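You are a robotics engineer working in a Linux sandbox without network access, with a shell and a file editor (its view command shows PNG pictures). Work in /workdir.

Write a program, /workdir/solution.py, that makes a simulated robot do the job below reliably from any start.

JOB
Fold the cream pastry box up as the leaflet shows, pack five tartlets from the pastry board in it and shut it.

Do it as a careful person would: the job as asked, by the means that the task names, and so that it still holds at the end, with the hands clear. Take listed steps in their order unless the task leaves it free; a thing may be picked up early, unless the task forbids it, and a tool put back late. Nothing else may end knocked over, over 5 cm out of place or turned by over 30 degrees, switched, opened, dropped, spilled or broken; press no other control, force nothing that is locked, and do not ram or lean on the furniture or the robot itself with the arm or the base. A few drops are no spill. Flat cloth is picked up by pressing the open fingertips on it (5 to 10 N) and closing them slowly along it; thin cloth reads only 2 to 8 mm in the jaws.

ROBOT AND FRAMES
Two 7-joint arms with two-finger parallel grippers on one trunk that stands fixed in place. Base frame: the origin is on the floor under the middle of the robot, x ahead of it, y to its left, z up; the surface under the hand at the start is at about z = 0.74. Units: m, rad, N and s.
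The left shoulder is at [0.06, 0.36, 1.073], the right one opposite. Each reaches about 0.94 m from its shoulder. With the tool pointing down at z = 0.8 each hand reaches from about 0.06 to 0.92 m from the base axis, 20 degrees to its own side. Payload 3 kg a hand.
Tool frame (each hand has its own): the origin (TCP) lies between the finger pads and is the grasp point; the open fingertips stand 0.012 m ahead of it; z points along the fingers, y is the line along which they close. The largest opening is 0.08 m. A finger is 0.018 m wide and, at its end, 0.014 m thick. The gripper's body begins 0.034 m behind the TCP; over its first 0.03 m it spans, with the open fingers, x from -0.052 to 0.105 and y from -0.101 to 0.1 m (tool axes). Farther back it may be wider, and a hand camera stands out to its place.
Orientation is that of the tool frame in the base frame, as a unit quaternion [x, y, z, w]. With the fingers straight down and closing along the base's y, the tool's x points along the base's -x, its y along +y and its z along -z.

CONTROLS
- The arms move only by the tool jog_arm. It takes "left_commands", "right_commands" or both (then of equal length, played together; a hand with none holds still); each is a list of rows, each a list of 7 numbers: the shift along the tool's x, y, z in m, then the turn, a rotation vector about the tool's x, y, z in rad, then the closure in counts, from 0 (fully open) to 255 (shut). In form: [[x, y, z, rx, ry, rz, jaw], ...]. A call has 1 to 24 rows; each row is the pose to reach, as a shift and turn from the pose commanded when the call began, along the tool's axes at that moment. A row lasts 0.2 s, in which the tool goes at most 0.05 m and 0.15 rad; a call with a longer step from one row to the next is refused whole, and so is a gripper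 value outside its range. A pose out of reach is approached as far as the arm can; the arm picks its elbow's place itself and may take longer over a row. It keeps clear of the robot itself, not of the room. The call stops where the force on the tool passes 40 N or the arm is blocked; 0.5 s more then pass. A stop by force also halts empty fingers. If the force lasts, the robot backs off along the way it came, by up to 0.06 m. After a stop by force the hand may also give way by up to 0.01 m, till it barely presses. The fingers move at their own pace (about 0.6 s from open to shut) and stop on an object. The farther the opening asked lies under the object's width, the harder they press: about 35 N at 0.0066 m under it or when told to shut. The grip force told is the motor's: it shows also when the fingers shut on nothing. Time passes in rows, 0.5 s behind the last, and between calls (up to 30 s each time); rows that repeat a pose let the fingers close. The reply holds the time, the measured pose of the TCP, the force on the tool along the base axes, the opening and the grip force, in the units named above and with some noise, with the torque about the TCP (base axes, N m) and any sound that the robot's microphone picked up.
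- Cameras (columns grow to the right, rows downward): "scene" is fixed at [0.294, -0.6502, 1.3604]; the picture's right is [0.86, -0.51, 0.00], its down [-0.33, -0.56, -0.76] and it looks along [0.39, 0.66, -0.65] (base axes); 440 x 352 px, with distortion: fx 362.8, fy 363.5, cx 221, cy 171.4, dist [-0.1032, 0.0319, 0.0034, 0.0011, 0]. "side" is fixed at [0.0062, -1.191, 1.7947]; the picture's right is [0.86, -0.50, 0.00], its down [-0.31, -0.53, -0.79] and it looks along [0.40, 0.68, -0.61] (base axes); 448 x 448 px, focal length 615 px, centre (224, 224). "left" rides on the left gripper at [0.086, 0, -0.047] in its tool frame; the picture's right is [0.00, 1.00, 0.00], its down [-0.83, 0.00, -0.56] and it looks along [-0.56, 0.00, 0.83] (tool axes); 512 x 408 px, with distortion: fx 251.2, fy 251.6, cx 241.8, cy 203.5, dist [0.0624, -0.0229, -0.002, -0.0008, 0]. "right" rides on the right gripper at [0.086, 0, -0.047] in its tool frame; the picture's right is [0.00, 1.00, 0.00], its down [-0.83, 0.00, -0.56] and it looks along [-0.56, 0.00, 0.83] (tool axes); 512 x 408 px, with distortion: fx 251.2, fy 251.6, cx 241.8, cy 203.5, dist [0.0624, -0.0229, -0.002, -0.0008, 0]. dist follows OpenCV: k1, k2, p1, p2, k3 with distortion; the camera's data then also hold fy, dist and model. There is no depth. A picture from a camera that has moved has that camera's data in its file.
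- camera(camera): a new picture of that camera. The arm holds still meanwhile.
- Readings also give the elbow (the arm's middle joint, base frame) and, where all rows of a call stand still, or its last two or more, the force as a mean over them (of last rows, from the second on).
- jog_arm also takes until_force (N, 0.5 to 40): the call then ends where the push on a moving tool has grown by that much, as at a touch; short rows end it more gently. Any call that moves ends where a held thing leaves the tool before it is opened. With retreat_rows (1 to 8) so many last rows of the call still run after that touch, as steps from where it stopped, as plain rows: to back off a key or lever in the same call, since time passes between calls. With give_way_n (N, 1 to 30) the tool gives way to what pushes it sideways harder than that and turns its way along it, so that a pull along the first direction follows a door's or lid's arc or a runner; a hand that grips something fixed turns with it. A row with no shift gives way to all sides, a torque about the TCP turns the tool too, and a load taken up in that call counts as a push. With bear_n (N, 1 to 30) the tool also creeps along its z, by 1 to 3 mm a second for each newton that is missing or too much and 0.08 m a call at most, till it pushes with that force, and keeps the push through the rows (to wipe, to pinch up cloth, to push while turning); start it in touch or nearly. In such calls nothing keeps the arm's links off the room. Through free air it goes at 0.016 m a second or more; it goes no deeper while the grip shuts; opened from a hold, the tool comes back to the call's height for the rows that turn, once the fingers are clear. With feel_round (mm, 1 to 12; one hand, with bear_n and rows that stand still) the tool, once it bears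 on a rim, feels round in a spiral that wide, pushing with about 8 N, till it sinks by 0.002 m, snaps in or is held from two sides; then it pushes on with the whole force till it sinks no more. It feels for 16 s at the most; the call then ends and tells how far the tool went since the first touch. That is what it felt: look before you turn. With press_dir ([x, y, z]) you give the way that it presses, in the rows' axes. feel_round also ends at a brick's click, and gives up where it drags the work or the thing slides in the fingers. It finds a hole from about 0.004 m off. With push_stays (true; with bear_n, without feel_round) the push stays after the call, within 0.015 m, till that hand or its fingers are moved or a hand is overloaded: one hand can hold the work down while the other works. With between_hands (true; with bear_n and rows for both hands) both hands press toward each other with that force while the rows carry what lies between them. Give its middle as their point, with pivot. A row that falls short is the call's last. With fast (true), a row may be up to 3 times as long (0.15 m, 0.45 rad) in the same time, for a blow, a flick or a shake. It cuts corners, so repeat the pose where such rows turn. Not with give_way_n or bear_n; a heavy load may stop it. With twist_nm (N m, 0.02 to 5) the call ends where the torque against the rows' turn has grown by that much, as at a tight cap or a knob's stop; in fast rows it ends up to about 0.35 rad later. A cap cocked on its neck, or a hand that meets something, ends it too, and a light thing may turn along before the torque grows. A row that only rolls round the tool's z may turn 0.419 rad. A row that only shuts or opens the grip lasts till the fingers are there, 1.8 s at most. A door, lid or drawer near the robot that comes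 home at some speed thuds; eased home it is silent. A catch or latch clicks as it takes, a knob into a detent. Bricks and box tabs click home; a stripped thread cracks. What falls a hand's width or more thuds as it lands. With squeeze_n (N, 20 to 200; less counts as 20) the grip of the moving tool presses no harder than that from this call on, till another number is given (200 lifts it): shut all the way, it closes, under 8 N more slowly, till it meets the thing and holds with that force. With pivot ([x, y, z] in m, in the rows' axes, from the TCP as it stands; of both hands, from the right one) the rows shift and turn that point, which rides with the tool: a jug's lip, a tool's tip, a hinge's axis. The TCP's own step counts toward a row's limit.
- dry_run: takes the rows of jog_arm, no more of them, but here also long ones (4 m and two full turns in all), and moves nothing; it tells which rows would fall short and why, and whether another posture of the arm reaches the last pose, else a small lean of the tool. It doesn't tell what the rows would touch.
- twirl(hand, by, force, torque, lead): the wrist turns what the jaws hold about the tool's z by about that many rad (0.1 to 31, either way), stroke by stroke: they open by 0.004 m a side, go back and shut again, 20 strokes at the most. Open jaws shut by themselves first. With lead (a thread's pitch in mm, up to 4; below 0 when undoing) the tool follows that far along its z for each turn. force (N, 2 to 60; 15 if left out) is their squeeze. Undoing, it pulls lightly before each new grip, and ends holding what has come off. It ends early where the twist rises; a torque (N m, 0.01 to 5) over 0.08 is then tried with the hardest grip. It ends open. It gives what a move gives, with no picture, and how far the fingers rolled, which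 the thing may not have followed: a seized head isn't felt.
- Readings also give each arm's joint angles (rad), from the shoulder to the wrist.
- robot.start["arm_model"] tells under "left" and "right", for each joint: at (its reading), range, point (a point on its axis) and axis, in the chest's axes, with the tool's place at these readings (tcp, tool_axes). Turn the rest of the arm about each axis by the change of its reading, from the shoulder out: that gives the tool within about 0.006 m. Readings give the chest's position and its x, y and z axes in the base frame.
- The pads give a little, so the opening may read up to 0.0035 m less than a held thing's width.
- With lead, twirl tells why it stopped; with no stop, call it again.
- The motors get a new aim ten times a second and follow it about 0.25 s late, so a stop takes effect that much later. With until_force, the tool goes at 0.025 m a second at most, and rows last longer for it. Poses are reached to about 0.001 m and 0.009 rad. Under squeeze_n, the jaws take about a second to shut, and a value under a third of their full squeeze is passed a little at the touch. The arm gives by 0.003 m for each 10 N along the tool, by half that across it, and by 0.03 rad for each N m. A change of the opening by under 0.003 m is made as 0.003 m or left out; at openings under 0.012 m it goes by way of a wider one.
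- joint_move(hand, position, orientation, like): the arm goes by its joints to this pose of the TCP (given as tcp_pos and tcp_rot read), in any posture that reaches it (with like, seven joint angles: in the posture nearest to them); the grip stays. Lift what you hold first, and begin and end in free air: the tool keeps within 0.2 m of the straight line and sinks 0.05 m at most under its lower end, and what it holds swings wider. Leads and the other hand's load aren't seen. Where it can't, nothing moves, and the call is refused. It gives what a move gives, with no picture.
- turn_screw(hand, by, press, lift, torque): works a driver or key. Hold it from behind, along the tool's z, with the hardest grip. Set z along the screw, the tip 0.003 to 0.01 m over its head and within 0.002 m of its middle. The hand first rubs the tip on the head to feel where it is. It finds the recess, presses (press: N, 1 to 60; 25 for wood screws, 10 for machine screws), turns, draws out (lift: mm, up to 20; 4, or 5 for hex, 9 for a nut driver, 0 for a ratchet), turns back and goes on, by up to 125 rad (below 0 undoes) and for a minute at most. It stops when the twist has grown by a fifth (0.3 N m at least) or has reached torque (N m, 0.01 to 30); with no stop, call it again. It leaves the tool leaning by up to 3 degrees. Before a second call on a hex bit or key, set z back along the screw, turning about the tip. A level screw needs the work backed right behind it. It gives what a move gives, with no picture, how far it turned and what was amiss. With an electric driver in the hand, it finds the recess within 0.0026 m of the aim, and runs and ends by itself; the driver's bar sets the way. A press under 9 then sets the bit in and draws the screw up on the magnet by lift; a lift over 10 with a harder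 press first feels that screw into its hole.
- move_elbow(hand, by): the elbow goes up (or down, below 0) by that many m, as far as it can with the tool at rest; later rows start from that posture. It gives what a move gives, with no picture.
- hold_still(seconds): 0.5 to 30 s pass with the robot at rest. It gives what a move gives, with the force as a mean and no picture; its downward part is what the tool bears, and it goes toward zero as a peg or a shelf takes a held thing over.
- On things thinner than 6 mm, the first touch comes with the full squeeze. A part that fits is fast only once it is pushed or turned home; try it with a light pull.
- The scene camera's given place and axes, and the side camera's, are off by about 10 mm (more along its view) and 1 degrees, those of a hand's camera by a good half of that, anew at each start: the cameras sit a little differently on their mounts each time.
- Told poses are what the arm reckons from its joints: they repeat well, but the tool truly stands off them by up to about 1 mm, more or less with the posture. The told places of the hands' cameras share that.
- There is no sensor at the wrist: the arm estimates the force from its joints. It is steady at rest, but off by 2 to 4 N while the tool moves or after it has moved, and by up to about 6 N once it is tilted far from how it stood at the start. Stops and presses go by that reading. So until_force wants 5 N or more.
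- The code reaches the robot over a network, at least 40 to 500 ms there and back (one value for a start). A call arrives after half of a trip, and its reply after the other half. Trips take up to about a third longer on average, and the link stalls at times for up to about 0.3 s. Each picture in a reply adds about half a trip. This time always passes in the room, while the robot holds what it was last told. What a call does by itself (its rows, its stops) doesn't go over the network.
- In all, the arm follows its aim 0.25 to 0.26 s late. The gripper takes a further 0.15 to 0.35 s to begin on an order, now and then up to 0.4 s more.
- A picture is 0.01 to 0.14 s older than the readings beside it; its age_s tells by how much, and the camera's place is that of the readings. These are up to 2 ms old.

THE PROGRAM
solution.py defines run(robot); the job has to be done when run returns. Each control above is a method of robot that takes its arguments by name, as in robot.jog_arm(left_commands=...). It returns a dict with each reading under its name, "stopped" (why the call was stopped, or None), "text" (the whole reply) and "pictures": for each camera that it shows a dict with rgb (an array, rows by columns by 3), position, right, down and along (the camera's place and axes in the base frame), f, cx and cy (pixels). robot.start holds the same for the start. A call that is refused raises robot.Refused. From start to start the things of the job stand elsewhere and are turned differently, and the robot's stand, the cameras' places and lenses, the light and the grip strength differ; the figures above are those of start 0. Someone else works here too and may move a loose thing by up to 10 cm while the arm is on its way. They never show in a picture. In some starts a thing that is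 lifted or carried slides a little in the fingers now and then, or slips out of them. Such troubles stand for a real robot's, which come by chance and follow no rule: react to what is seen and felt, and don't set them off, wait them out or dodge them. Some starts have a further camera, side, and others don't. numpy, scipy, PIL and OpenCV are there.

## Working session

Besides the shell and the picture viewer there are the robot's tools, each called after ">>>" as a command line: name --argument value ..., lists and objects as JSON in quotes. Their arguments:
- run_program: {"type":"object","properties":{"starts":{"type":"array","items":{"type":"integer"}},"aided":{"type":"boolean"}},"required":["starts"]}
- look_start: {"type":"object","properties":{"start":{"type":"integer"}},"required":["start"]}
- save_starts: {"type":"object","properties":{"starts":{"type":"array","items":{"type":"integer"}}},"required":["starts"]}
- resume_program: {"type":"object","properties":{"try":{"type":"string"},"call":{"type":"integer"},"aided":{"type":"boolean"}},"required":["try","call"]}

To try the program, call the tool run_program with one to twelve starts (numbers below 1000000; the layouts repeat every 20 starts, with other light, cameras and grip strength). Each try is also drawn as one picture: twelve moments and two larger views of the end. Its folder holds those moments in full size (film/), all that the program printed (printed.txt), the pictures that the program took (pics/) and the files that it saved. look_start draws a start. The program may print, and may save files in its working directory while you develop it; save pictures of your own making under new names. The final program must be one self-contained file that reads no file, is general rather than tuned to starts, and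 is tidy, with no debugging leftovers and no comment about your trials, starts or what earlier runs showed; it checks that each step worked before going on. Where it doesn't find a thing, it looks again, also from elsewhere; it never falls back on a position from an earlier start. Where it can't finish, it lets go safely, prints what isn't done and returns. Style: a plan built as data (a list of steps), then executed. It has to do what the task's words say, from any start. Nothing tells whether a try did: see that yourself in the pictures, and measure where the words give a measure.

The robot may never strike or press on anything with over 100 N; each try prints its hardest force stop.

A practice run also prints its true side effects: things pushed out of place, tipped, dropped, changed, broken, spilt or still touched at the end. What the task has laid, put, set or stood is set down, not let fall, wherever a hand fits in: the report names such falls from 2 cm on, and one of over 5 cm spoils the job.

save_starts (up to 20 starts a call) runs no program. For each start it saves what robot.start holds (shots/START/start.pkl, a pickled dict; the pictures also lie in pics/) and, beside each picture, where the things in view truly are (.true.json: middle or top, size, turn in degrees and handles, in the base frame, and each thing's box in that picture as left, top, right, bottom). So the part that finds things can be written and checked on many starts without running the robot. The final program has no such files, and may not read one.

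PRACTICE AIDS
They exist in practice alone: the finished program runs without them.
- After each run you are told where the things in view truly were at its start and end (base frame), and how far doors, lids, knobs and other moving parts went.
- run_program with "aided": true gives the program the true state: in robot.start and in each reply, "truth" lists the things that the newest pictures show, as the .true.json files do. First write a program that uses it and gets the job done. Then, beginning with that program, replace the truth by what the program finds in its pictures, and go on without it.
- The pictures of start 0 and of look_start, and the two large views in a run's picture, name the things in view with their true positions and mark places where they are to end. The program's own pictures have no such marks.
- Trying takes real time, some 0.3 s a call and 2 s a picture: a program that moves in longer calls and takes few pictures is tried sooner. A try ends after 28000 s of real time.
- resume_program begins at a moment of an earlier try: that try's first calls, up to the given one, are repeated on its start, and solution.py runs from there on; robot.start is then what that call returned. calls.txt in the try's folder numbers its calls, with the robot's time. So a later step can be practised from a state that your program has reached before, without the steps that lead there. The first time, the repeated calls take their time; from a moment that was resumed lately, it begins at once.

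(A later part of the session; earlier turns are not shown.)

```bash
cd /workdir && cat sim.py && cat t1.py && cat kin.py && cat tools.py
```

```text
"""My own rough model of the card blank and two floating hands, with the robot's API."""
import numpy as np, mujoco, pickle, cv2
from scipy.spatial.transform import Rotation as Rot
import kin
T=1.5
def sx(poly,s): return [(s*x,y) for x,y in poly]
PAN={}  # name: parent, pivot, axis, polygons, crease length
def R_(x0,x1,y0,y1): return [(x0,y0),(x1,y0),(x1,y1),(x0,y1)]
PAN['box']=(None,(0,0),None,[R_(-96.5,96.5,-65.3,74),R_(-96.5,96.5,-74,-69.7),R_(-96.5,-72,-69.7,-65.3),R_(72,96.5,-69.7,-65.3),R_(-35,35,-69.7,-65.3)],0)
for s,n in((1,'right'),(-1,'left')):
    PAN[n+' side']=('box',(s*96.5,0),(0,-s,0),[sx(R_(96.5,144.5,-71,71),s)],142)
    PAN[n+' front ear']=(n+' side',(s*121,-71),(-1,0,0),[sx([(99.5,-71),(99.5,-130),(133,-130),(143,-112),(143,-71)],s)],44)
    PAN[n+' back ear']=(n+' side',(s*121,71),(1,0,0),[sx([(99.5,71),(99.5,125.5),(133,125.5),(143,107),(143,71)],s)],44)
PAN['front wall']=('box',(0,-74),(-1,0,0),[R_(-98,98,-122,-74)],193)
PAN['wall top']=('front wall',(0,-122),(-1,0,0),[R_(-94,94,-129,-122)],188)
PAN['inner wall']=('wall top',(0,-129),(-1,0,0),[[(-94,-129),(94,-129),(89,-175),(-89,-175)],R_(37,70,-177.3,-175),R_(-70,-37,-177.3,-175)],188)
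PAN['back wall']=('box',(0,74),(1,0,0),[R_(-96.5,96.5,74,122)],193)
PAN['lid']=('back wall',(0,122),(1,0,0),[R_(-92,92,122,260)],184)
PAN['lid flap']=('lid',(0,260),(1,0,0),[[(-86,260),(86,260),(75,300),(-75,300)]],172)
for s,n in((1,'right'),(-1,'left')):
    PAN[n+' lid wing']=('lid',(s*92,191),(0,-s,0),[sx([(92,128),(105,134),(117,146),(132,173),(132,238),(92,252)],s)],125)
def f(v): return ' '.join(f'{a:.6f}' for a in np.ravel(v))
def build(mu_pad=0.8,edge=0.40):
    assets=[]
    def body(n):
        par,piv,ax,polys,L=PAN[n]; piv=np.array(piv,float)
        pp=np.array(PAN[par][1]) if par else 0
        s=f'<body name="{n}" pos="{f([*((piv-pp)/1000),0])}">'+(f'<joint name="{n}" axis="{f(ax)}" damping="{L*4e-5}" armature="2e-5" frictionloss="{L*5e-5}"/>' if par else '<freejoint name="box"/>')
        for i,p in enumerate(polys):
            p=np.array(p,float)-piv; com='class="card"'
            if len(p)==4 and len(set(p[:,0]))==2 and len(set(p[:,1]))==2:
                s+=f'<geom name="{n}.{i}" {com} type="box" pos="{f([*p.mean(0)/1000,0])}" size="{f([*np.ptp(p,axis=0)/2000,T/1000])}"/>'
            else:
                assets.append(f'<mesh name="{n}{i}" vertex="{f([[x/1000,y/1000,z/1000] for x,y in p for z in(-T,T)])}"/>'); s+=f'<geom name="{n}.{i}" {com} type="mesh" mesh="{n}{i}"/>'
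        return s+''.join(body(c) for c in PAN if PAN[c][0]==n)+'</body>'
    blank=body('box')
    v=[]
    for s in(1,-1):
        for y in(8,14): v+=[(s*6.7,y,12.3),(s*8.1,y,11.7),(s*8.7,y,10.3)]
        v+=[(s*10.5,26,-25),(s*10.5,26,-36),(s*10.5,11,-25),(s*10.5,11,-36),(s*8.7,8,-7)]
    assets.append(f'<mesh name="fin" vertex="{f(np.array(v)/1000)}"/>')
    v=[(sx_*x,sy*y,z) for sx_ in(1,-1) for sy in(1,-1) for x,y,z in((17,93,-34),(24,101,-42),(28,101,-70),(28,96,-110),(20,88,-122))]
    assets.append(f'<mesh name="hand" vertex="{f(np.array(v)/1000)}"/>')
    hands='';act=''
    for h in('left','right'):
        fin=''
        for k,q in(('a','1 0 0 0'),('b','0 0 0 1')):
            fin+=f'''<body name="{h}_{k}" quat="{q}" gravcomp="1"><inertial pos="0 0 0" mass="0.05" diaginertia="1e-5 1e-5 1e-5"/><joint name="{h}_{k}" type="slide" axis="0 1 0" range="0 0.04" armature="0.2" damping="60"/>
            <geom name="{h} finger{k}" class="rob" type="mesh" mesh="fin" friction="{mu_pad}" rgba=".8 .8 .8 1"/><geom name="{h} pad{k}" class="pad" type="box" size=".0085 .004 .0085" pos="0 .0055 .0029"/>'''
            for i,(x,z,hz) in enumerate(((.0055,.0084,.003),(-.0055,.0084,.003),(.0055,-.0021,.0035),(-.0055,-.0021,.0035))):
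                fin+=f'<geom name="{h} pad{k}{i}" class="pad" type="box" size=".003 .002 {hz}" pos="{x} .002 {z}"/>'
            fin+='</body>'
        hands+=f'''<body name="{h}_ref" mocap="true"><site name="{h}_ref"/></body><body name="{h}" gravcomp="1"><joint name="{h}" type="free"/><inertial pos="0 0 0" mass="2" diaginertia=".02 .02 .02"/><site name="{h}"/>
        <geom name="{h} body" class="rob" type="mesh" mesh="hand"/><geom name="{h} block" class="rob" type="box" pos="-.039 0 -.058" size=".013 .017 .017" rgba=".15 .15 .15 1"/>
        <geom name="{h} cam" class="rob" type="box" pos=".089 0 -.064" size=".013 .014 .013" euler="0 -34 0" rgba=".15 .15 .15 1"/><geom name="{h} stalk" class="rob" type="capsule" fromto=".08 0 -.07 .028 0 -.09" size=".006" rgba=".15 .15 .15 1"/>
        <geom name="{h} wrist" class="rob" type="cylinder" pos="0 0 -.18" size=".045 .07"/>{fin}</body>'''
        for i in range(6):
            g=np.eye(6)[i]; act+=f'<position site="{h}" refsite="{h}_ref" gear="{f(g)}" kp="{2500 if i<3 else 33}" kv="{130 if i<3 else 1.5}"/>'
    for h in('left','right'): act+=f'<position name="{h}_j" joint="{h}_a" kp="10000" forcerange="-70 70"/>'
    eq=''.join(f'<joint joint1="{h}_a" joint2="{h}_b" solref="0.003 1" solimp="0.99 0.999 0.001"/>' for h in('left','right'))
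    ex=''.join(f'<exclude body1="{h}_a" body2="{h}_b"/>' for h in('left','right'))
    return f'''<mujoco><option timestep="0.001" integrator="implicitfast" cone="elliptic" impratio="10"/>
    <default><geom solref="0.003 1" solimp="0.98 0.999 0.0005"/><default class="card"><geom density="170" friction="0.4" rgba=".85 .75 .55 1"/></default><default class="rob"><geom friction="0.5" rgba=".9 .9 .95 1" mass="0"/></default><default class="pad"><geom friction="{mu_pad}" rgba=".2 .2 .2 1" mass="0"/></default></default>
    <asset>{''.join(assets)}</asset><worldbody><geom name="table" type="box" pos="{edge+.4} 0 .72" size=".4 .9 .02" friction="0.4" rgba=".45 .35 .25 1"/>{blank}{hands}</worldbody><equality>{eq}</equality><contact>{ex}</contact><actuator>{act}</actuator></mujoco>'''
class Refused(Exception): pass
class Sim:
    Refused=Refused
    def __init__(s,xy=(0.60,-0.17),yaw=180,mu=0.8,tau=1.2,keep=0.6,edge=0.4,snap=None):
        s.m=mujoco.MjModel.from_xml_string(build(mu,edge)); s.d=mujoco.MjData(s.m); m,d=s.m,s.d
        s.names=[n for n in PAN if n!='box']; s.jid=np.array([m.joint(n).id for n in s.names]); s.qa=m.jnt_qposadr[s.jid]
        s.ty=np.array([PAN[n][4]*tau/1000 for n in s.names]); s.keepf=keep; s.y0=np.radians(12)
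        s.hi=np.full(len(s.names),s.y0); s.lo=-s.hi; s.rest=s.hi*0
        d.joint('box').qpos[:]=[*xy,0.7415,*Rot.from_euler('z',yaw,degrees=True).as_quat(scalar_first=True)]
        s.cmd={};s.q={};s.jaw={};s.jawnow={}
        for h,y in(('left',0.3),('right',-0.25)):
            s.cmd[h]=(np.array([0.55,y,1.02]),np.diag([-1.,1,-1])); s.jaw[h]=s.jawnow[h]=0.04
            d.joint(h).qpos[:]=[*s.cmd[h][0],0,0,1,0]; d.joint(h+'_a').qpos=d.joint(h+'_b').qpos=0.04
            s.q[h]=kin.ik(h,*s.cmd[h])[0]
        s.film=[];s.touch={};s.warn=[]
        if snap:
            z=pickle.load(open(snap,'rb')); d.qpos[:]=z.pop('qpos'); d.time=z.pop('time'); s.__dict__.update(z)
        for h in s.cmd: s.aim(h,*s.cmd[h])
        s.steps(50); s.start=s.reply()
    def save(s,fn): pickle.dump(dict(qpos=s.d.qpos.copy(),time=s.d.time,hi=s.hi,lo=s.lo,rest=s.rest,cmd=s.cmd,q=s.q,jaw=s.jaw,jawnow=s.jawnow),open(fn,'wb'))
    def aim(s,h,p,R):
        i=s.m.body(h+'_ref').mocapid[0]; s.d.mocap_pos[i]=p; s.d.mocap_quat[i]=Rot.from_matrix(R).as_quat(scalar_first=True)
    def steps(s,n):
        m,d=s.m,s.d
        for _ in range(n//10):
            th=d.qpos[s.qa]; up=th>s.hi; dn=th<s.lo
            s.rest=s.rest+np.where(up,(th-s.hi)*s.keepf,0)+np.where(dn,(th-s.lo)*s.keepf,0)
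            s.hi=np.where(up,th,s.hi); s.lo=np.where(dn,th,s.lo); w=np.where(up,s.hi-s.rest,np.where(dn,s.rest-s.lo,(s.hi-s.lo)/2))
            s.hi=s.rest+w; s.lo=s.rest-w
            m.jnt_stiffness[s.jid]=s.ty/w; m.qpos_spring[s.qa]=s.rest
            for k,h in enumerate(('left','right')):
                s.jawnow[h]+=np.clip(s.jaw[h]-s.jawnow[h],-0.00067,0.00067); d.ctrl[12+k]=s.jawnow[h]
            mujoco.mj_step(m,d,10)
    def contacts(s):
        m,d=s.m,s.d; F=np.zeros(6); acc={}
        for i in range(d.ncon):
            a,b=(m.geom(g).name.split('.')[0].rstrip('0123') for g in d.contact.geom[i])
            isr=lambda n:n.split()[-1] in('fingera','fingerb','pada','padb','body','block','cam','stalk','wrist')
            if isr(a) or isr(b):
                mujoco.mj_contactForce(m,d,i,F); k=f'{a}|{b}' if isr(a) else f'{b}|{a}'; acc[k]=acc.get(k,0)+F[0]
        for k,v in acc.items():
            if v>0.2: s.touch[k]=max(s.touch.get(k,0),v)
    def force(s,h):
        return (s.d.site(h).xpos-s.d.site(h+'_ref').xpos)*2500
    def jog_arm(s,left_commands=None,right_commands=None,**kw):
        rows={h:r for h,r in(('left',left_commands),('right',right_commands)) if r}
        base=dict(s.cmd); n=len(next(iter(rows.values()))); stopped=None; assert n<=24
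        for i in range(n):
            seg={}
            for h,r in rows.items():
                r=np.array(r[i]); p0,R0=s.cmd[h]; p=base[h][0]+base[h][1]@r[:3]; R=base[h][1]@Rot.from_rotvec(r[3:6]).as_matrix()
                rv=Rot.from_matrix(R0.T@R).as_rotvec()
                if np.linalg.norm(p-p0)>0.0501 or np.linalg.norm(rv)>0.1501: raise Refused(f'row {i}')
                seg[h]=(p0,p,R0,rv); s.cmd[h]=(p,R); s.jaw[h]=0.04*(1-r[6]/255)
                s.q[h],e=kin.ik(h,p,R,s.q[h],it=40)
                if e>0.002: s.warn.append(f'{h} REACH {e*1000:.0f} q={np.round(s.q[h],2)}')
                z,nm=kin.lowest(h,s.q[h])
                if z<0.76 and nm[:2] not in('ha','bl','ca'): s.warn.append(f'{h} LOW {nm} {z:.3f}')
            c=kin.clearance(s.q['left'],s.q['right'])
            if c[0]<0.008: s.warn.append(f'CLEAR {c[0]*1000:.0f} {c[1]} {c[2]}')
            for k in range(1,11):
                for h,(p0,p,R0,rv) in seg.items(): s.aim(h,p0+(p-p0)*k/10,R0@Rot.from_rotvec(rv*k/10).as_matrix())
                s.steps(20)
                if k%5==0: s.contacts()
            s.film.append(s.d.qpos.copy())
            for h in s.cmd:
                if np.linalg.norm(s.force(h))>40: s.warn.append(f'{h} FORCE {np.linalg.norm(s.force(h)):.0f} row {i}')
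        s.steps(500); s.contacts(); s.film.append(s.d.qpos.copy())
        return s.reply()
    def hold_still(s,seconds): s.steps(int(min(seconds,1)*1000)); return s.reply()
    def reply(s):
        d=s.d; r=dict(time_s=round(d.time,1),stopped=None,pictures={})
        for h in s.cmd:
            r[h+'_tcp_pos']=np.round(d.site(h).xpos,4).tolist(); r[h+'_tcp_rot']=Rot.from_matrix(d.site(h).xmat.reshape(3,3)).as_quat().tolist()
            r[h+'_ft_force']=r[h+'_mean force']=np.round(s.force(h),1).tolist(); r[h+'_finger_gap']=2*d.joint(h+'_a').qpos[0]; r[h+'_joint angles']=s.q[h].tolist()
        B=d.body('box').xmat.reshape(3,3)
        r['truth']=[dict(name='cream pastry box',centre=np.round(d.body('box').xpos,3).tolist(),yaw=round(float(np.degrees(np.arctan2(B[1,0],B[0,0]))),1),tilt=round(float(np.degrees(np.arccos(min(1,B[2,2]))))))]
        r['truth']+=[dict(name='cream pastry box '+n,pivot=d.body(n).xpos.tolist(),centre=d.body(n).xipos.tolist(),now=float(np.degrees(d.qpos[a]))) for n,a in zip(s.names,s.qa)]
        w=s.warn; w=w if len(w)<3 else [w[0],f'..{len(w)}..',min(w,key=lambda t:int(t.split()[1]) if t.startswith('CLEAR') else 99),w[-1]]
        r['text']='\n'.join(w+['{'+', '.join(f"{k.replace('left ','L.',1) if k.startswith('left') else k.replace('right ','R.',1)} {v:.0f}" for k,v in s.touch.items())+'}']); s.warn=[]; s.touch={}
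        return r
    def render(s,qpos=None,eye=(0.3,-0.25,0.3),at=None,W=320,H=240,fov=38):
        m=s.m; d=mujoco.MjData(m); d.qpos[:]=s.d.qpos if qpos is None else qpos; mujoco.mj_kinematics(m,d)
        b=d.body('box'); yaw=np.arctan2(b.xmat[3],b.xmat[0]); B=Rot.from_euler('z',yaw).as_matrix()
        at=b.xpos+B@np.array((0,0,0.04) if at is None else at); e=at+B@np.array(eye)
        z=(at-e)/np.linalg.norm(at-e); x=np.cross(z,[0,1e-3,1]); x/=np.linalg.norm(x); y=np.cross(z,x); fo=H/2/np.tan(np.radians(fov/2))
        U,V=np.meshgrid(np.arange(W)-W/2,np.arange(H)-H/2); D=z+U[...,None]/fo*x+V[...,None]/fo*y; n=W*H
        gid=np.zeros(n,np.int32); dist=np.zeros(n); nor=np.zeros(3*n)
        mujoco.mj_multiRay(m,d,e,D.ravel(),None,1,-1,gid,dist,nor,n,5.0)
        N=nor.reshape(H,W,3); G=gid.reshape(H,W); sh=0.55+0.3*np.abs(N@z)+0.2*(N@np.array([0.3,0.5,0.8]))
        im=np.where(G[...,None]>=0,m.geom_rgba[G,:3]*sh[...,None],0.6)
        Bd=m.geom_bodyid[G]; im[1:][(Bd[1:]!=Bd[:-1])]*=0.5; im[:,1:][(Bd[:,1:]!=Bd[:,:-1])]*=0.5
        return (np.clip(im,0,1)*255).astype(np.uint8)
    def sheet(s,fn,n=12,cols=4,span=None,**kw):
        a,b=span or (0,len(s.film)); idx=np.linspace(a,b-1,n).astype(int)
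        ims=[cv2.putText(s.render(s.film[i],**kw),str(i),(3,14),0,0.5,(255,255,255)) for i in idx]
        cv2.imwrite(fn,np.vstack([np.hstack(ims[i:i+cols]) for i in range(0,n,cols)])[...,::-1])
import time,sys
STATE=None
exec(open('lib0.py').read()); log=print
from sim import Sim
robot=Sim((0.665,-0.058),169)
src=open('runs/009_start0/solution.py').read(); exec(src[src.index('def run('):])
t=time.time(); run(robot); print(time.time()-t); robot.sheet('tmp/a.png',eye=(0.25,-0.4,0.25)); print(time.time()-t)
"""Offline arm model (panda DH, left arm mirrored) with capsule clearance."""
import numpy as np
from scipy.spatial.transform import Rotation as Rot
LO=np.array([-2.862,-1.728,-2.862,0.105,-2.862,-0.576,-3.648]);HI=np.array([2.862,1.728,2.862,3.037,2.862,3.124,2.077])
M=np.diag([1.,-1,1])
def _T(a,d,al,th):
    ca,sa,c,s=np.cos(al),np.sin(al),np.cos(th),np.sin(th)
    return np.array([[c,-s,0,a],[s*ca,c*ca,-sa,-d*sa],[s*sa,c*sa,ca,d*ca],[0,0,0,1]])
h=np.pi/2
DH=[(0,0,0),(0,0,-h),(0,.316,h),(.0825,0,h),(-.0825,.384,-h),(0,0,h),(.088,0,h)]
SG=np.array([1,1,1,-1,1,-1,1.]);OF=np.array([0,0,0,0,0,np.pi,np.pi/4])
def chain(q):
    T=np.eye(4);T[:3,3]=[.06,-.36,1.073];out=[]
    for (a,d,al),t in zip(DH,q*SG+OF):
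        T=T@_T(a,d,al,t);out.append(T)
    out.append(T@_T(0,.207,0,-np.pi/4+np.pi))
    return out
def mir(hand,p,R):
    return (p,R) if hand=='right' else (M@p,M@R@M)
def fk(hand,q):
    T=chain(np.array(q))[-1];return mir(hand,T[:3,3],T[:3,:3])
HOME=np.array([0.25,0.1,0.1,2.08,0,0.96,0.37])
def ik(hand,p,R,q0=None,it=200,pull=0.02):
    p,R=mir(hand,np.array(p,float),R)
    if q0 is None:
        q=HOME.copy(); az=np.arctan2(p[1]+.36,p[0]-.06); q[0]=az*0.75;q[2]=az*0.25
        cam=np.arctan2(R[1,0],R[0,0]); q[6]=(az-(cam-np.pi)+3.9)%(2*np.pi)-3.9
    else: q=np.array(q0,float)
    for i in range(it):
        C=chain(q);T=C[-1]
        e=np.r_[p-T[:3,3],0.3*Rot.from_matrix(R@T[:3,:3].T).as_rotvec()]
        if np.linalg.norm(e)<2e-5:break
        J=np.array([np.r_[np.cross(c[:3,2],T[:3,3]-c[:3,3]),0.3*c[:3,2]]*s for c,s in zip(C[:7],SG)]).T
        n=np.linalg.norm(e);e=e*min(1,0.05/n)
        q=np.clip(q+J.T@np.linalg.solve(J@J.T+2e-4*np.eye(6),e),LO,HI)
    return q,np.linalg.norm(e)
CAPS=[(2,(0,0,-.22),(0,0,-.07),.06),(3,(0,0,-.06),(0,0,.06),.06),(4,(0,0,-.31),(0,0,-.21),.06),(4,(0,.08,-.2),(0,.08,-.06),.03),(4,(0,.075,0),(0,.08,0),.05),
 (5,(0,0,-.07),(0,0,.01),.05),(5,(.088,0,0),(0,0,0),.048),(6,(0,0,-.04),(0,0,.065),.046),(7,(0,.06,-.125),(0,-.06,-.125),.03),
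 (7,(0,.08,-.06),(0,-.08,-.06),.028),(7,(0,.08,-.085),(0,-.08,-.085),.028),(7,(-.035,0,-.058),(-.035,0,-.06),.024),(7,(.09,0,-.064),(.03,0,-.09),.018),(7,(0,0,-.03),(0,0,0),.016)]
NAMES=['upper','elbow','fore','bar','barend','l6','l6b','l7','btn','hand','hand2','block','cam','fing']
def caps(hand,q):
    C=chain(np.array(q));A=[];B=[]
    for i,a,b,r in CAPS:
        T=C[i];A.append(T[:3,:3]@a+T[:3,3]);B.append(T[:3,:3]@b+T[:3,3])
    A,B=np.array(A),np.array(B)
    if hand=='left':A=A@M;B=B@M
    return A,B,np.array([c[3] for c in CAPS])
def clearance(ql,qr,skip_fing=True):
    t=np.linspace(0,1,9)[None,:,None]
    A,B,r=caps('left',ql);P=A[:,None]+(B-A)[:,None]*t
    A,B,r2=caps('right',qr);Q=A[:,None]+(B-A)[:,None]*t
    D=np.linalg.norm(P[:,None,:,None]-Q[None,:,None,:],axis=-1).min((2,3))-r[:,None]-r2[None]
    if skip_fing:D[-1,-1]=1
    i,j=np.unravel_index(D.argmin(),D.shape);return D[i,j],NAMES[i],NAMES[j]
def lowest(hand,q):
    A,B,r=caps(hand,q);z=(np.minimum(A[:,2],B[:,2])-r)[:-1];return z.min(),NAMES[z.argmin()]
if __name__=='__main__':
    print(fk('right',[0.265,0.101,0.098,2.086,-0.012,0.956,0.37]));print(fk('left',[-0.021,-0.161,-0.003,2.239,-0.002,1.065,-0.024]))
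    print(fk('right',[0.304,1.162,0.159,0.391,0.063,2.084,0.421]))
import json, numpy as np, cv2
from PIL import Image, ImageDraw
def load(path):
    c=json.load(open(path.replace('.png','.json'))); c['rgb']=np.array(Image.open(path).convert('RGB')); return c
def project(c,P):
    P=np.asarray(P,float)-np.array(c['position']); x=P@np.array(c['right']); y=P@np.array(c['down']); z=P@np.array(c['along'])
    x=x/z;y=y/z
    k1,k2,p1,p2,k3=c.get('dist',[0]*5); r=x*x+y*y; g=1+k1*r+k2*r*r+k3*r**3
    u=x*g+2*p1*x*y+p2*(r+2*x*x); v=y*g+p1*(r+2*y*y)+2*p2*x*y
    return np.stack([c['f']*u+c['cx'],c.get('fy',c['f'])*v+c['cy']],-1)
def rect(c,o,ex,ey,xr,yr,res):
    X,Y=np.meshgrid(np.arange(xr[0],xr[1],res),np.arange(yr[1],yr[0],-res))
    P=np.array(o)+X[...,None]*np.array(ex)+Y[...,None]*np.array(ey)
    uv=project(c,P).astype(np.float32)
    return cv2.remap(c['rgb'],uv[...,0],uv[...,1],cv2.INTER_CUBIC)
def grid(a,xr,yr,res,step=20):
    im=Image.fromarray(a); d=ImageDraw.Draw(im); k=1/res/1000
    for x in range(int(np.ceil(xr[0]*1000/step))*step,int(xr[1]*1000),step):
        u=(x-xr[0]*1000)*k; d.line([(u,0),(u,im.height)],fill=(0,0,255) if x==0 else (120,160,255)); d.text((u+2,2),str(x),fill=(255,0,0))
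    for y in range(int(np.ceil(yr[0]*1000/step))*step,int(yr[1]*1000),step):
        v=(yr[1]*1000-y)*k; d.line([(0,v),(im.width,v)],fill=(0,0,255) if y==0 else (120,160,255)); d.text((2,v+2),str(y),fill=(255,0,0))
    return np.array(im)
```

View /workdir/start0/pics/000_scene.png

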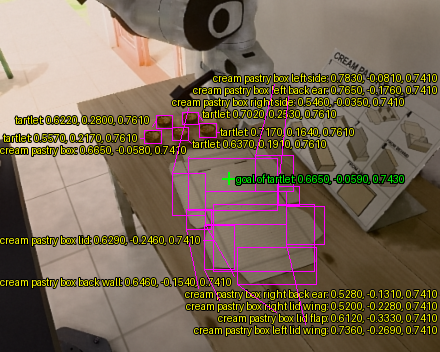

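```bash
cd /workdir && ls -la tmp runs runs/*/ | head -120; cat runs/009_start0/log.txt 2>/dev/null | cut -c1-220 | head -60; find runs/009_start0 -name log.txt
```

```text
runs:
total 48
drwxr-xr-x 12 agent agent 4096 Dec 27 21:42 .
drwxr-xr-x  7 agent agent 4096 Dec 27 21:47 ..
drwxr-xr-x  4 agent agent 4096 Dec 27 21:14 002_start0
drwxr-xr-x  4 agent agent 4096 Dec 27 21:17 003_start0
drwxr-xr-x  4 agent agent 4096 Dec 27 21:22 004_start0
drwxr-xr-x  4 agent agent 4096 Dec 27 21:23 005_start0
drwxr-xr-x  4 agent agent 4096 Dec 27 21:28 006_start0
drwxr-xr-x  4 agent agent 4096 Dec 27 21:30 007_start0
drwxr-xr-x  4 agent agent 4096 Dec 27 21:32 008_start0
drwxr-xr-x  4 agent agent 4096 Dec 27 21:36 009_start0
drwxr-xr-x  3 agent agent 4096 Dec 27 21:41 010_start0
drwxr-xr-x  3 agent agent 4096 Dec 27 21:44 011_start0

runs/002_start0/:
total 1032
drwxr-xr-x  4 agent agent    4096 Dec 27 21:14 .
drwxr-xr-x 12 agent agent    4096 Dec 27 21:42 ..
-rw-r--r--  1 agent agent     261 Jan  1  1970 calls.txt
drwxr-xr-x  2 agent agent    4096 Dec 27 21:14 film
-rw-r--r--  1 agent agent 1022528 Jan  1  1970 film.png
drwxr-xr-x  2 agent agent    4096 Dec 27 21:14 pics
-rw-r--r--  1 agent agent    7457 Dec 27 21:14 printed.txt
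-rw-r--r--  1 agent agent    2865 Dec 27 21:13 solution.py

runs/003_start0/:
total 1148
drwxr-xr-x  4 agent agent    4096 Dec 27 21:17 .
drwxr-xr-x 12 agent agent    4096 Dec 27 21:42 ..
-rw-r--r--  1 agent agent     447 Jan  1  1970 calls.txt
drwxr-xr-x  2 agent agent    4096 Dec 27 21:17 film
-rw-r--r--  1 agent agent 1134810 Jan  1  1970 film.png
drwxr-xr-x  2 agent agent    4096 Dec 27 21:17 pics
-rw-r--r--  1 agent agent    5390 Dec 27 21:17 printed.txt
-rw-r--r--  1 agent agent    4950 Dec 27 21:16 solution.py

runs/004_start0/:
total 1296
drwxr-xr-x  4 agent agent    4096 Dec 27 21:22 .
drwxr-xr-x 12 agent agent    4096 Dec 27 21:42 ..
-rw-r--r--  1 agent agent     664 Jan  1  1970 calls.txt
drwxr-xr-x  2 agent agent    4096 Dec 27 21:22 film
-rw-r--r--  1 agent agent 1287390 Jan  1  1970 film.png
drwxr-xr-x  2 agent agent    4096 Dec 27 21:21 pics
-rw-r--r--  1 agent agent    6654 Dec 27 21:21 printed.txt
-rw-r--r--  1 agent agent    5534 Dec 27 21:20 solution.py

runs/005_start0/:
total 1040
drwxr-xr-x  4 agent agent    4096 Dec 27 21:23 .
drwxr-xr-x 12 agent agent    4096 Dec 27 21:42 ..
-rw-r--r--  1 agent agent     173 Jan  1  1970 calls.txt
drwxr-xr-x  2 agent agent    4096 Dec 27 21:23 film
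-rw-r--r--  1 agent agent 1028518 Jan  1  1970 film.png
-rw-r--r--  1 agent agent     969 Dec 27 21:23 log.txt
drwxr-xr-x  2 agent agent    4096 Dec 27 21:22 pics
-rw-r--r--  1 agent agent       0 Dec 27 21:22 printed.txt
-rw-r--r--  1 agent agent    5549 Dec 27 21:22 solution.py

runs/006_start0/:
total 1256
drwxr-xr-x  4 agent agent    4096 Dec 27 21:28 .
drwxr-xr-x 12 agent agent    4096 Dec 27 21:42 ..
-rw-r--r--  1 agent agent     773 Jan  1  1970 calls.txt
drwxr-xr-x  2 agent agent    4096 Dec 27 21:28 film
-rw-r--r--  1 agent agent 1245624 Jan  1  1970 film.png
-rw-r--r--  1 agent agent    4824 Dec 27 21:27 log.txt
drwxr-xr-x  2 agent agent    4096 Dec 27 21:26 pics
-rw-r--r--  1 agent agent       0 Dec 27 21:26 printed.txt
-rw-r--r--  1 agent agent    6600 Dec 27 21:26 solution.py

runs/007_start0/:
total 948
drwxr-xr-x  4 agent agent   4096 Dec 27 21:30 .
drwxr-xr-x 12 agent agent   4096 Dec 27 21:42 ..
-rw-r--r--  1 agent agent    306 Jan  1  1970 calls.txt
drwxr-xr-x  2 agent agent   4096 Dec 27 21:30 film
-rw-r--r--  1 agent agent 936432 Jan  1  1970 film.png
-rw-r--r--  1 agent agent   1815 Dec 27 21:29 log.txt
drwxr-xr-x  2 agent agent   4096 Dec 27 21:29 pics
-rw-r--r--  1 agent agent      0 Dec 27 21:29 printed.txt
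-rw-r--r--  1 agent agent   6796 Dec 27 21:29 solution.py

runs/008_start0/:
total 1012
drwxr-xr-x  4 agent agent    4096 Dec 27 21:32 .
drwxr-xr-x 12 agent agent    4096 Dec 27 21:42 ..
-rw-r--r--  1 agent agent     212 Jan  1  1970 calls.txt
drwxr-xr-x  2 agent agent    4096 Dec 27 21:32 film
-rw-r--r--  1 agent agent 1000525 Jan  1  1970 film.png
-rw-r--r--  1 agent agent    1266 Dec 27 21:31 log.txt
drwxr-xr-x  2 agent agent    4096 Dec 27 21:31 pics
-rw-r--r--  1 agent agent       0 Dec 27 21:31 printed.txt
-rw-r--r--  1 agent agent    6787 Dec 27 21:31 solution.py

runs/009_start0/:
total 1316
drwxr-xr-x  4 agent agent    4096 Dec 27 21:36 .
drwxr-xr-x 12 agent agent    4096 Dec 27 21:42 ..
-rw-r--r--  1 agent agent     741 Jan  1  1970 calls.txt
drwxr-xr-x  2 agent agent    4096 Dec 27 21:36 film
-rw-r--r--  1 agent agent 1309042 Jan  1  1970 film.png
-rw-r--r--  1 agent agent    4241 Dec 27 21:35 log.txt
drwxr-xr-x  2 agent agent    4096 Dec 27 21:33 pics
-rw-r--r--  1 agent agent       0 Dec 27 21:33 printed.txt
-rw-r--r--  1 agent agent    6815 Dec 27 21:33 solution.py

runs/010_start0/:
total 1300
drwxr-xr-x  3 agent agent    4096 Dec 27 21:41 .
drwxr-xr-x 12 agent agent    4096 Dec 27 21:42 ..
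-rw-r--r--  1 agent agent    1200 Jan  1  1970 calls.txt
drwxr-xr-x  2 agent agent    4096 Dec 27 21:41 film
-rw-r--r--  1 agent agent 1300168 Jan  1  1970 film.png
-rw-r--r--  1 agent agent    2710 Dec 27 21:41 log.txt
-rw-r--r--  1 agent agent       0 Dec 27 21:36 printed.txt
-rw-r--r--  1 agent agent    6277 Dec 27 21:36 solution.py

runs/011_start0/:
[3.0]  r: e[-0.2 -0.9  0.1] 0.3 F[-0.1  0.9  1.2] g80.0  | box [0.665, -0.058, 0.741] 169.0 t0 
[6.8]  l: e[ 0.1 -0.5  0.6] 0.1 F[-1.6  1.5  0.2] g0.0  | box [0.665, -0.058, 0.741] 169.0 t0 
[8.9] hold l: e[ 1.5 -0.6 13.5] 0.3 F[-8.1  4.2 23.3] g0.0  | box [0.666, -0.058, 0.741] 169.0 t0 
[10.1] still  L [-7.84, 4.1, 23.4] R [-0.46, 0.46, 1.76] box [0.666, -0.058, 0.741] 169.0 t0 
==== 9 [ 0.66625641 -0.05833251  0.74      ]
[12.5]  r: e[-0.5 -0.3  0.6] 0.2 F[-1.   1.4  2.8] g80.0  | box [0.666, -0.058, 0.741] 169.0 t0 
[13.7] still  L [-7.2, 3.67, 23.19] R [-1.06, 1.42, 2.8] box [0.666, -0.058, 0.741] 169.0 t0 
[15.1] in9 r: e[-5.2  0.6  0.2] 0.9 F[-15.6   0.6   6.9] g80.0  | box [0.67, -0.059, 0.741] 169.0 t0 
[16.4] arc15 r: e[-4.3 -0.5 -3.5] 0.8 F[-12.7  -0.8  -0.7] g80.0  | box [0.671, -0.059, 0.742] 170.0 t0 RS=11
[17.6] arc30 r: e[-4.2 -0.2 -2.8] 0.7 F[-10.8  -1.7   1.4] g80.0  | box [0.671, -0.059, 0.742] 170.0 t0 RS=26
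[19.6] arc50 r: e[-0.4 -0.1  0.3] 0.2 F[ 0.1 -0.1  1.4] g80.0  | box [0.671, -0.059, 0.741] 170.0 t0 RS=13
==== 12 [ 0.67120113 -0.05883208  0.74      ]
[21.6]  r: e[-0.2  0.3  0.5] 0.2 F[1.2 0.6 2.5] g80.0  | box [0.671, -0.059, 0.741] 170.0 t0 RS=13
[22.8] still  L [2.62, -0.65, 18.31] R [0.78, 0.65, 2.78] box [0.671, -0.059, 0.741] 170.0 t0 RS=13
[24.5] in12 r: e[-7.3  1.3 -0. ] 1.0 F[-17.5  -1.5   7.5] g80.0  | box [0.674, -0.059, 0.741] 170.0 t0 RS=13
[25.7] arc15 r: e[-4.7  0.8 -0.7] 0.7 F[-11.6   0.    3.2] g80.0  | box [0.674, -0.059, 0.741] 170.0 t0 RS=28
[26.9] arc30 r: e[-2.2 -0.2 -1.7] 0.3 F[-4.9  1.2  0.8] g80.0  | box [0.674, -0.059, 0.742] 170.0 t0 RS=42
[28.2] arc50 r: e[-1.1 -0.7 -1.5] 0.4 F[-1.9  1.5 -0.1] g80.0  | box [0.674, -0.059, 0.742] 170.0 t0 RS=58
[29.2] push70 r: e[-1.6  0.8  1.4] 0.5 F[-5.6  0.9  6.1] g80.0  | box [0.674, -0.059, 0.741] 170.0 t0 RS=67
[30.4] still  L [7.22, 1.04, 18.11] R [-5.43, 0.8, 6.2] box [0.674, -0.059, 0.741] 170.0 t0 RS=67
[31.5] back15 r: e[-1.1  0.8  0.5] 0.3 F[-2.   2.2  3.6] g80.0  | box [0.674, -0.059, 0.741] 170.0 t0 RS=52
[32.5] back30 r: e[-0.2  0.1  0.7] 0.1 F[-1.4  1.7  2.7] g80.0  | box [0.674, -0.059, 0.741] 170.0 t0 RS=38
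[33.5] back50 r: e[-0.1  0.2  0. ] 0.2 F[0.6 0.3 1.9] g80.0  | box [0.674, -0.059, 0.741] 170.0 t0 RS=26
[36.1] still  L [6.2, 1.34, 18.73] R [0.67, 0.34, 1.81] box [0.674, -0.059, 0.741] 170.0 t0 RS=26
[39.2] push90 r: e[-1.7 -0.1 -2. ] 0.3 F[-3.6  1.7 -1. ] g80.0  | box [0.674, -0.059, 0.742] 170.0 t0 RS=88
[40.4] still  L [5.82, 1.34, 18.81] R [-3.67, 1.42, -0.99] box [0.674, -0.059, 0.742] 170.0 t0 RS=88
[41.4] back15 r: e[-0.1  0.3  0.3] 0.3 F[-1.5  1.   1.9] g80.0  | box [0.674, -0.059, 0.741] 170.0 t0 RS=74
[42.5] back30 r: e[-0.1 -0.   0.2] 0.2 F[-0.1  0.9  0.3] g80.0  | box [0.674, -0.059, 0.741] 170.0 t0 RS=59
[43.5] back50 r: e[ 0.3 -0.1  0.4] 0.2 F[ 1.  -0.6  0.1] g80.0  | box [0.674, -0.059, 0.741] 170.0 t0 RS=45
[46.2] still  L [5.42, 1.44, 19.03] R [0.99, -0.59, 0.04] box [0.674, -0.059, 0.741] 170.0 t0 RS=45
[49.2] push110 r: e[-1.1 -0.5 -0.6] 0.3 F[-3.2  0.8  0.1] g80.0  | box [0.674, -0.06, 0.741] 171.0 t0 RS=111
[50.4] still  L [5.37, 1.22, 18.99] R [-3.0, 0.68, 0.19] box [0.674, -0.06, 0.741] 171.0 t0 RS=111
[51.5] back15 r: e[0.  0.5 0.3] 0.1 F[-0.2  1.1  1.3] g80.0  | box [0.674, -0.06, 0.741] 171.0 t0 RS=96
[52.5] back30 r: e[-0.4  0.6  0.2] 0.3 F[ 0.  -0.3  0.7] g80.0  | box [0.674, -0.06, 0.741] 171.0 t0 RS=79
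[53.5] back50 r: e[-0.5 -0.1  0.7] 0.1 F[ 0.5 -0.3  0.5] g80.0  | box [0.674, -0.06, 0.741] 171.0 t0 RS=59
[56.1] still  L [4.69, 1.47, 19.29] R [0.74, -0.22, 0.7] box [0.674, -0.06, 0.741] 171.0 t0 RS=59
[59.0] push130 r: e[-6.8  1.6 -2.8] 1.2 F[-19.3   3.2   0. ] g80.0  | box [0.674, -0.06, 0.742] 171.0 t0 RS=129
[60.2] still  L [14.88, -3.5, 17.23] R [-18.97, 3.15, -0.08] box [0.674, -0.06, 0.741] 171.0 t0 RS=129
[61.2] back15 r: e[-2.2  0.6 -1.4] 0.5 F[-4.4  3.3  0.3] g80.0  | box [0.674, -0.06, 0.741] 171.0 t0 RS=119
[62.3] back30 r: e[-0.3 -0.   0.2] 0.3 F[-0.1 -0.5  0.9] g80.0  | box [0.674, -0.06, 0.741] 171.0 t0 RS=102
[63.3] back50 r: e[-0.5  0.2  0.4] 0.3 F[0.1 0.9 2.3] g80.0  | box [0.674, -0.06, 0.741] 171.0 t0 RS=79
[65.9] still  L [3.73, 0.77, 18.3] R [0.08, 1.07, 2.69] box [0.674, -0.06, 0.741] 171.0 t0 RS=79
runs/009_start0/log.txt
```

```bash
cd /workdir && cat shots/0/pics/000_scene.true.json | head -c 6000; echo; src=runs/009_start0/solution.py; sed -n '/^def run/,$p' $src
```

```text
{"time_s": 0.0, "things": [{"name": "cream pastry box", "centre": [0.665, -0.058, 0.741], "size": [0.193, 0.148, 0.003], "yaw": 169.0, "tilt": 0, "foot_top_z": [0.74, 0.743], "box": [188, 158, 277, 210]}, {"name": "tartlet", "centre": [0.637, 0.191, 0.761], "size": [0.05, 0.05, 0.018], "yaw": -83.0, "tilt": 0, "foot_top_z": [0.752, 0.77], "box": [172, 127, 188, 140]}, {"name": "cream pastry box inside", "top": [0.665, -0.059, 0.743], "size": [0.166, 0.111], "yaw": 169.0}, {"name": "tartlet", "centre": [0.717, 0.164, 0.761], "size": [0.05, 0.05, 0.018], "yaw": -58.0, "tilt": 0, "foot_top_z": [0.752, 0.77], "box": [199, 123, 216, 137]}, {"name": "tartlet", "centre": [0.557, 0.217, 0.761], "size": [0.05, 0.05, 0.018], "yaw": -108.0, "tilt": 0, "foot_top_z": [0.752, 0.77],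 "box": [144, 130, 161, 143]}, {"name": "tartlet", "centre": [0.702, 0.253, 0.761], "size": [0.05, 0.05, 0.018], "yaw": -8.0, "tilt": 0, "foot_top_z": [0.752, 0.77], "box": [182, 112, 198, 124]}, {"name": "tartlet", "centre": [0.622, 0.28, 0.761], "size": [0.05, 0.05, 0.018], "yaw": -33.0, "tilt": 0, "foot_top_z": [0.752, 0.77], "box": [156, 115, 172, 128]}, {"name": "cream pastry box back wall", "centre": [0.646, -0.154, 0.741], "moves": "turns", "axis": [-0.98, 0.19, 0.0], "pivot": [0.651, -0.131, 0.741], "now": -0.0, "shut_open": [90.0, 0.0], "box": [205, 191, 286, 224]}, {"name": "cream pastry box right back ear", "centre": [0.528, -0.131, 0.741], "handles": [[0.528, -0.152, 0.741]], "moves": "turns", "axis": [-0.98, 0.19, 0.0], "pivot": [0.532, -0.104, 0.741], "now": 0.0, "shut_open": [90.0, 0.0], "box": [186, 209, 211, 229]}, {"name": "cream pastry box right lid wing", "centre": [0.52, -0.228, 0.741], "handles": [[0.504, -0.236, 0.741]], "moves": "turns", "axis": [0.19, 0.98, 0.0], "pivot": [0.538, -0.228, 0.741], "now": 0.0, "shut_open": [90.0, 0.0], "box": [204, 225, 234, 269]}, {"name": "cream pastry box lid", "centre": [0.629, -0.246, 0.741], "moves": "turns", "axis": [-0.98, 0.19, 0.0], "pivot": [0.642, -0.178, 0.741], "now": 0.0, "shut_open": [90.0, 0.0], "box": [213, 204, 314, 271]}, {"name": "cream pastry box right side", "centre": [0.546, -0.035, 0.741], "moves": "turns", "axis": [0.19, 0.98, 0.0], "pivot": [0.57, -0.04, 0.741], "now": 0.0, "shut_open": [90.0, 0.0], "box": [172, 173, 205, 215]}, {"name": "cream pastry box lid flap", "centre": [0.612, -0.333, 0.741], "handles": [[0.61, -0.345, 0.741]], "moves": "turns", "axis": [-0.98, 0.19, 0.0], "pivot": [0.616, -0.313, 0.741], "now": 0.0, "shut_open": [90.0, 0.0], "box": [237, 247, 316, 284]}, {"name": "cream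 pastry box left back ear", "centre": [0.765, -0.176, 0.741], "handles": [[0.751, -0.195, 0.741]], "moves": "turns", "axis": [-0.98, 0.19, 0.0], "pivot": [0.771, -0.15, 0.741], "now": 0.0, "shut_open": [90.0, 0.0], "box": [278, 186, 299, 205]}, {"name": "cream pastry box left lid wing", "centre": [0.736, -0.269, 0.741], "handles": [[0.748, -0.283, 0.741]], "moves": "turns", "axis": [-0.19, -0.98, 0.0], "pivot": [0.719, -0.263, 0.741], "now": 0.0, "shut_open": [90.0, 0.0], "box": [286, 206, 324, 244]}, {"name": "cream pastry box left side", "centre": [0.783, -0.081, 0.741], "moves": "turns", "axis": [-0.19, -0.98, 0.0], "pivot": [0.76, -0.076, 0.741], "now": 0.0, "shut_open": [90.0, 0.0], "box": [255, 155, 293, 191]}]}
def run(robot):
    A=Arms(robot)
    o,B=boxpose(A)
    W=lambda x,y,z:o+B@np.array([x,y,z])/1000
    RL=B@rx(38)@frame([0,0,-1],x=[0,1,0]); tip=lambda R,*a:W(*a)-R[:,2]*0.012
    R=B@ry(2.5)@frame([0,0,-1],x=[0,1,0])
    c=np.array([0,40*np.sign(R[:,1]@B[:,0]),12])/1000
    Y=0
    at=lambda x,z:W(x,Y,z)-R@c
    A.via('right',[(at(152,60),R,0),(at(152,8),)])
    A.via('left',[(tip(RL,-70,Y-50,150),RL,255),(tip(RL,-70,Y-50,15),)])
    A.go('left',tip(RL,-70,Y-50,8.7-14),RL,step=0.003,tag='hold')
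    A.still()
    for d,z0,n in ((9,0,3),(12,0,3)):
        o,B=boxpose(A)
        log('====',d,o)
        A.via('right',[(at(152,20),),(at(148,3),),(at(147,z0),)],step=0.01); A.still()
        A.go('right',at(144.5-d,z0),tag=f'in{d}',step=0.003)
        arc=lambda t:at(96.5-d*np.cos(np.radians(t))+48*np.cos(np.radians(t)),z0+48*np.sin(np.radians(t)))
        A.via('right',[(arc(t),) for t in np.linspace(0,15,4)[1:]],tag='arc15')
        if A.parts['right side']['now']>6:
            A.via('right',[(arc(t),) for t in np.linspace(15,30,4)[1:]],tag='arc30')
        if A.parts['right side']['now']>20:
            A.via('right',[(arc(t),) for t in np.linspace(30,50,4)[1:]],tag='arc50')
        if A.parts['right side']['now']>35: break
    else: return
    o,B=boxpose(A)
    for th in (70,90,110,130):
        t=np.radians(th); p=at(96.5+48*np.cos(t)+1.5,48*np.sin(t)-(8 if th<=90 else 2))
        A.go('right',p,step=0.005,tag=f'push{th}')
        A.still()
        for back in (15,30,50):
            t=np.radians(th-back); A.go('right',at(96.5+48*np.cos(t)+1.5,max(48*np.sin(t)-8,5)),step=0.01,tag=f'back{back}')
        A.still(2)
```

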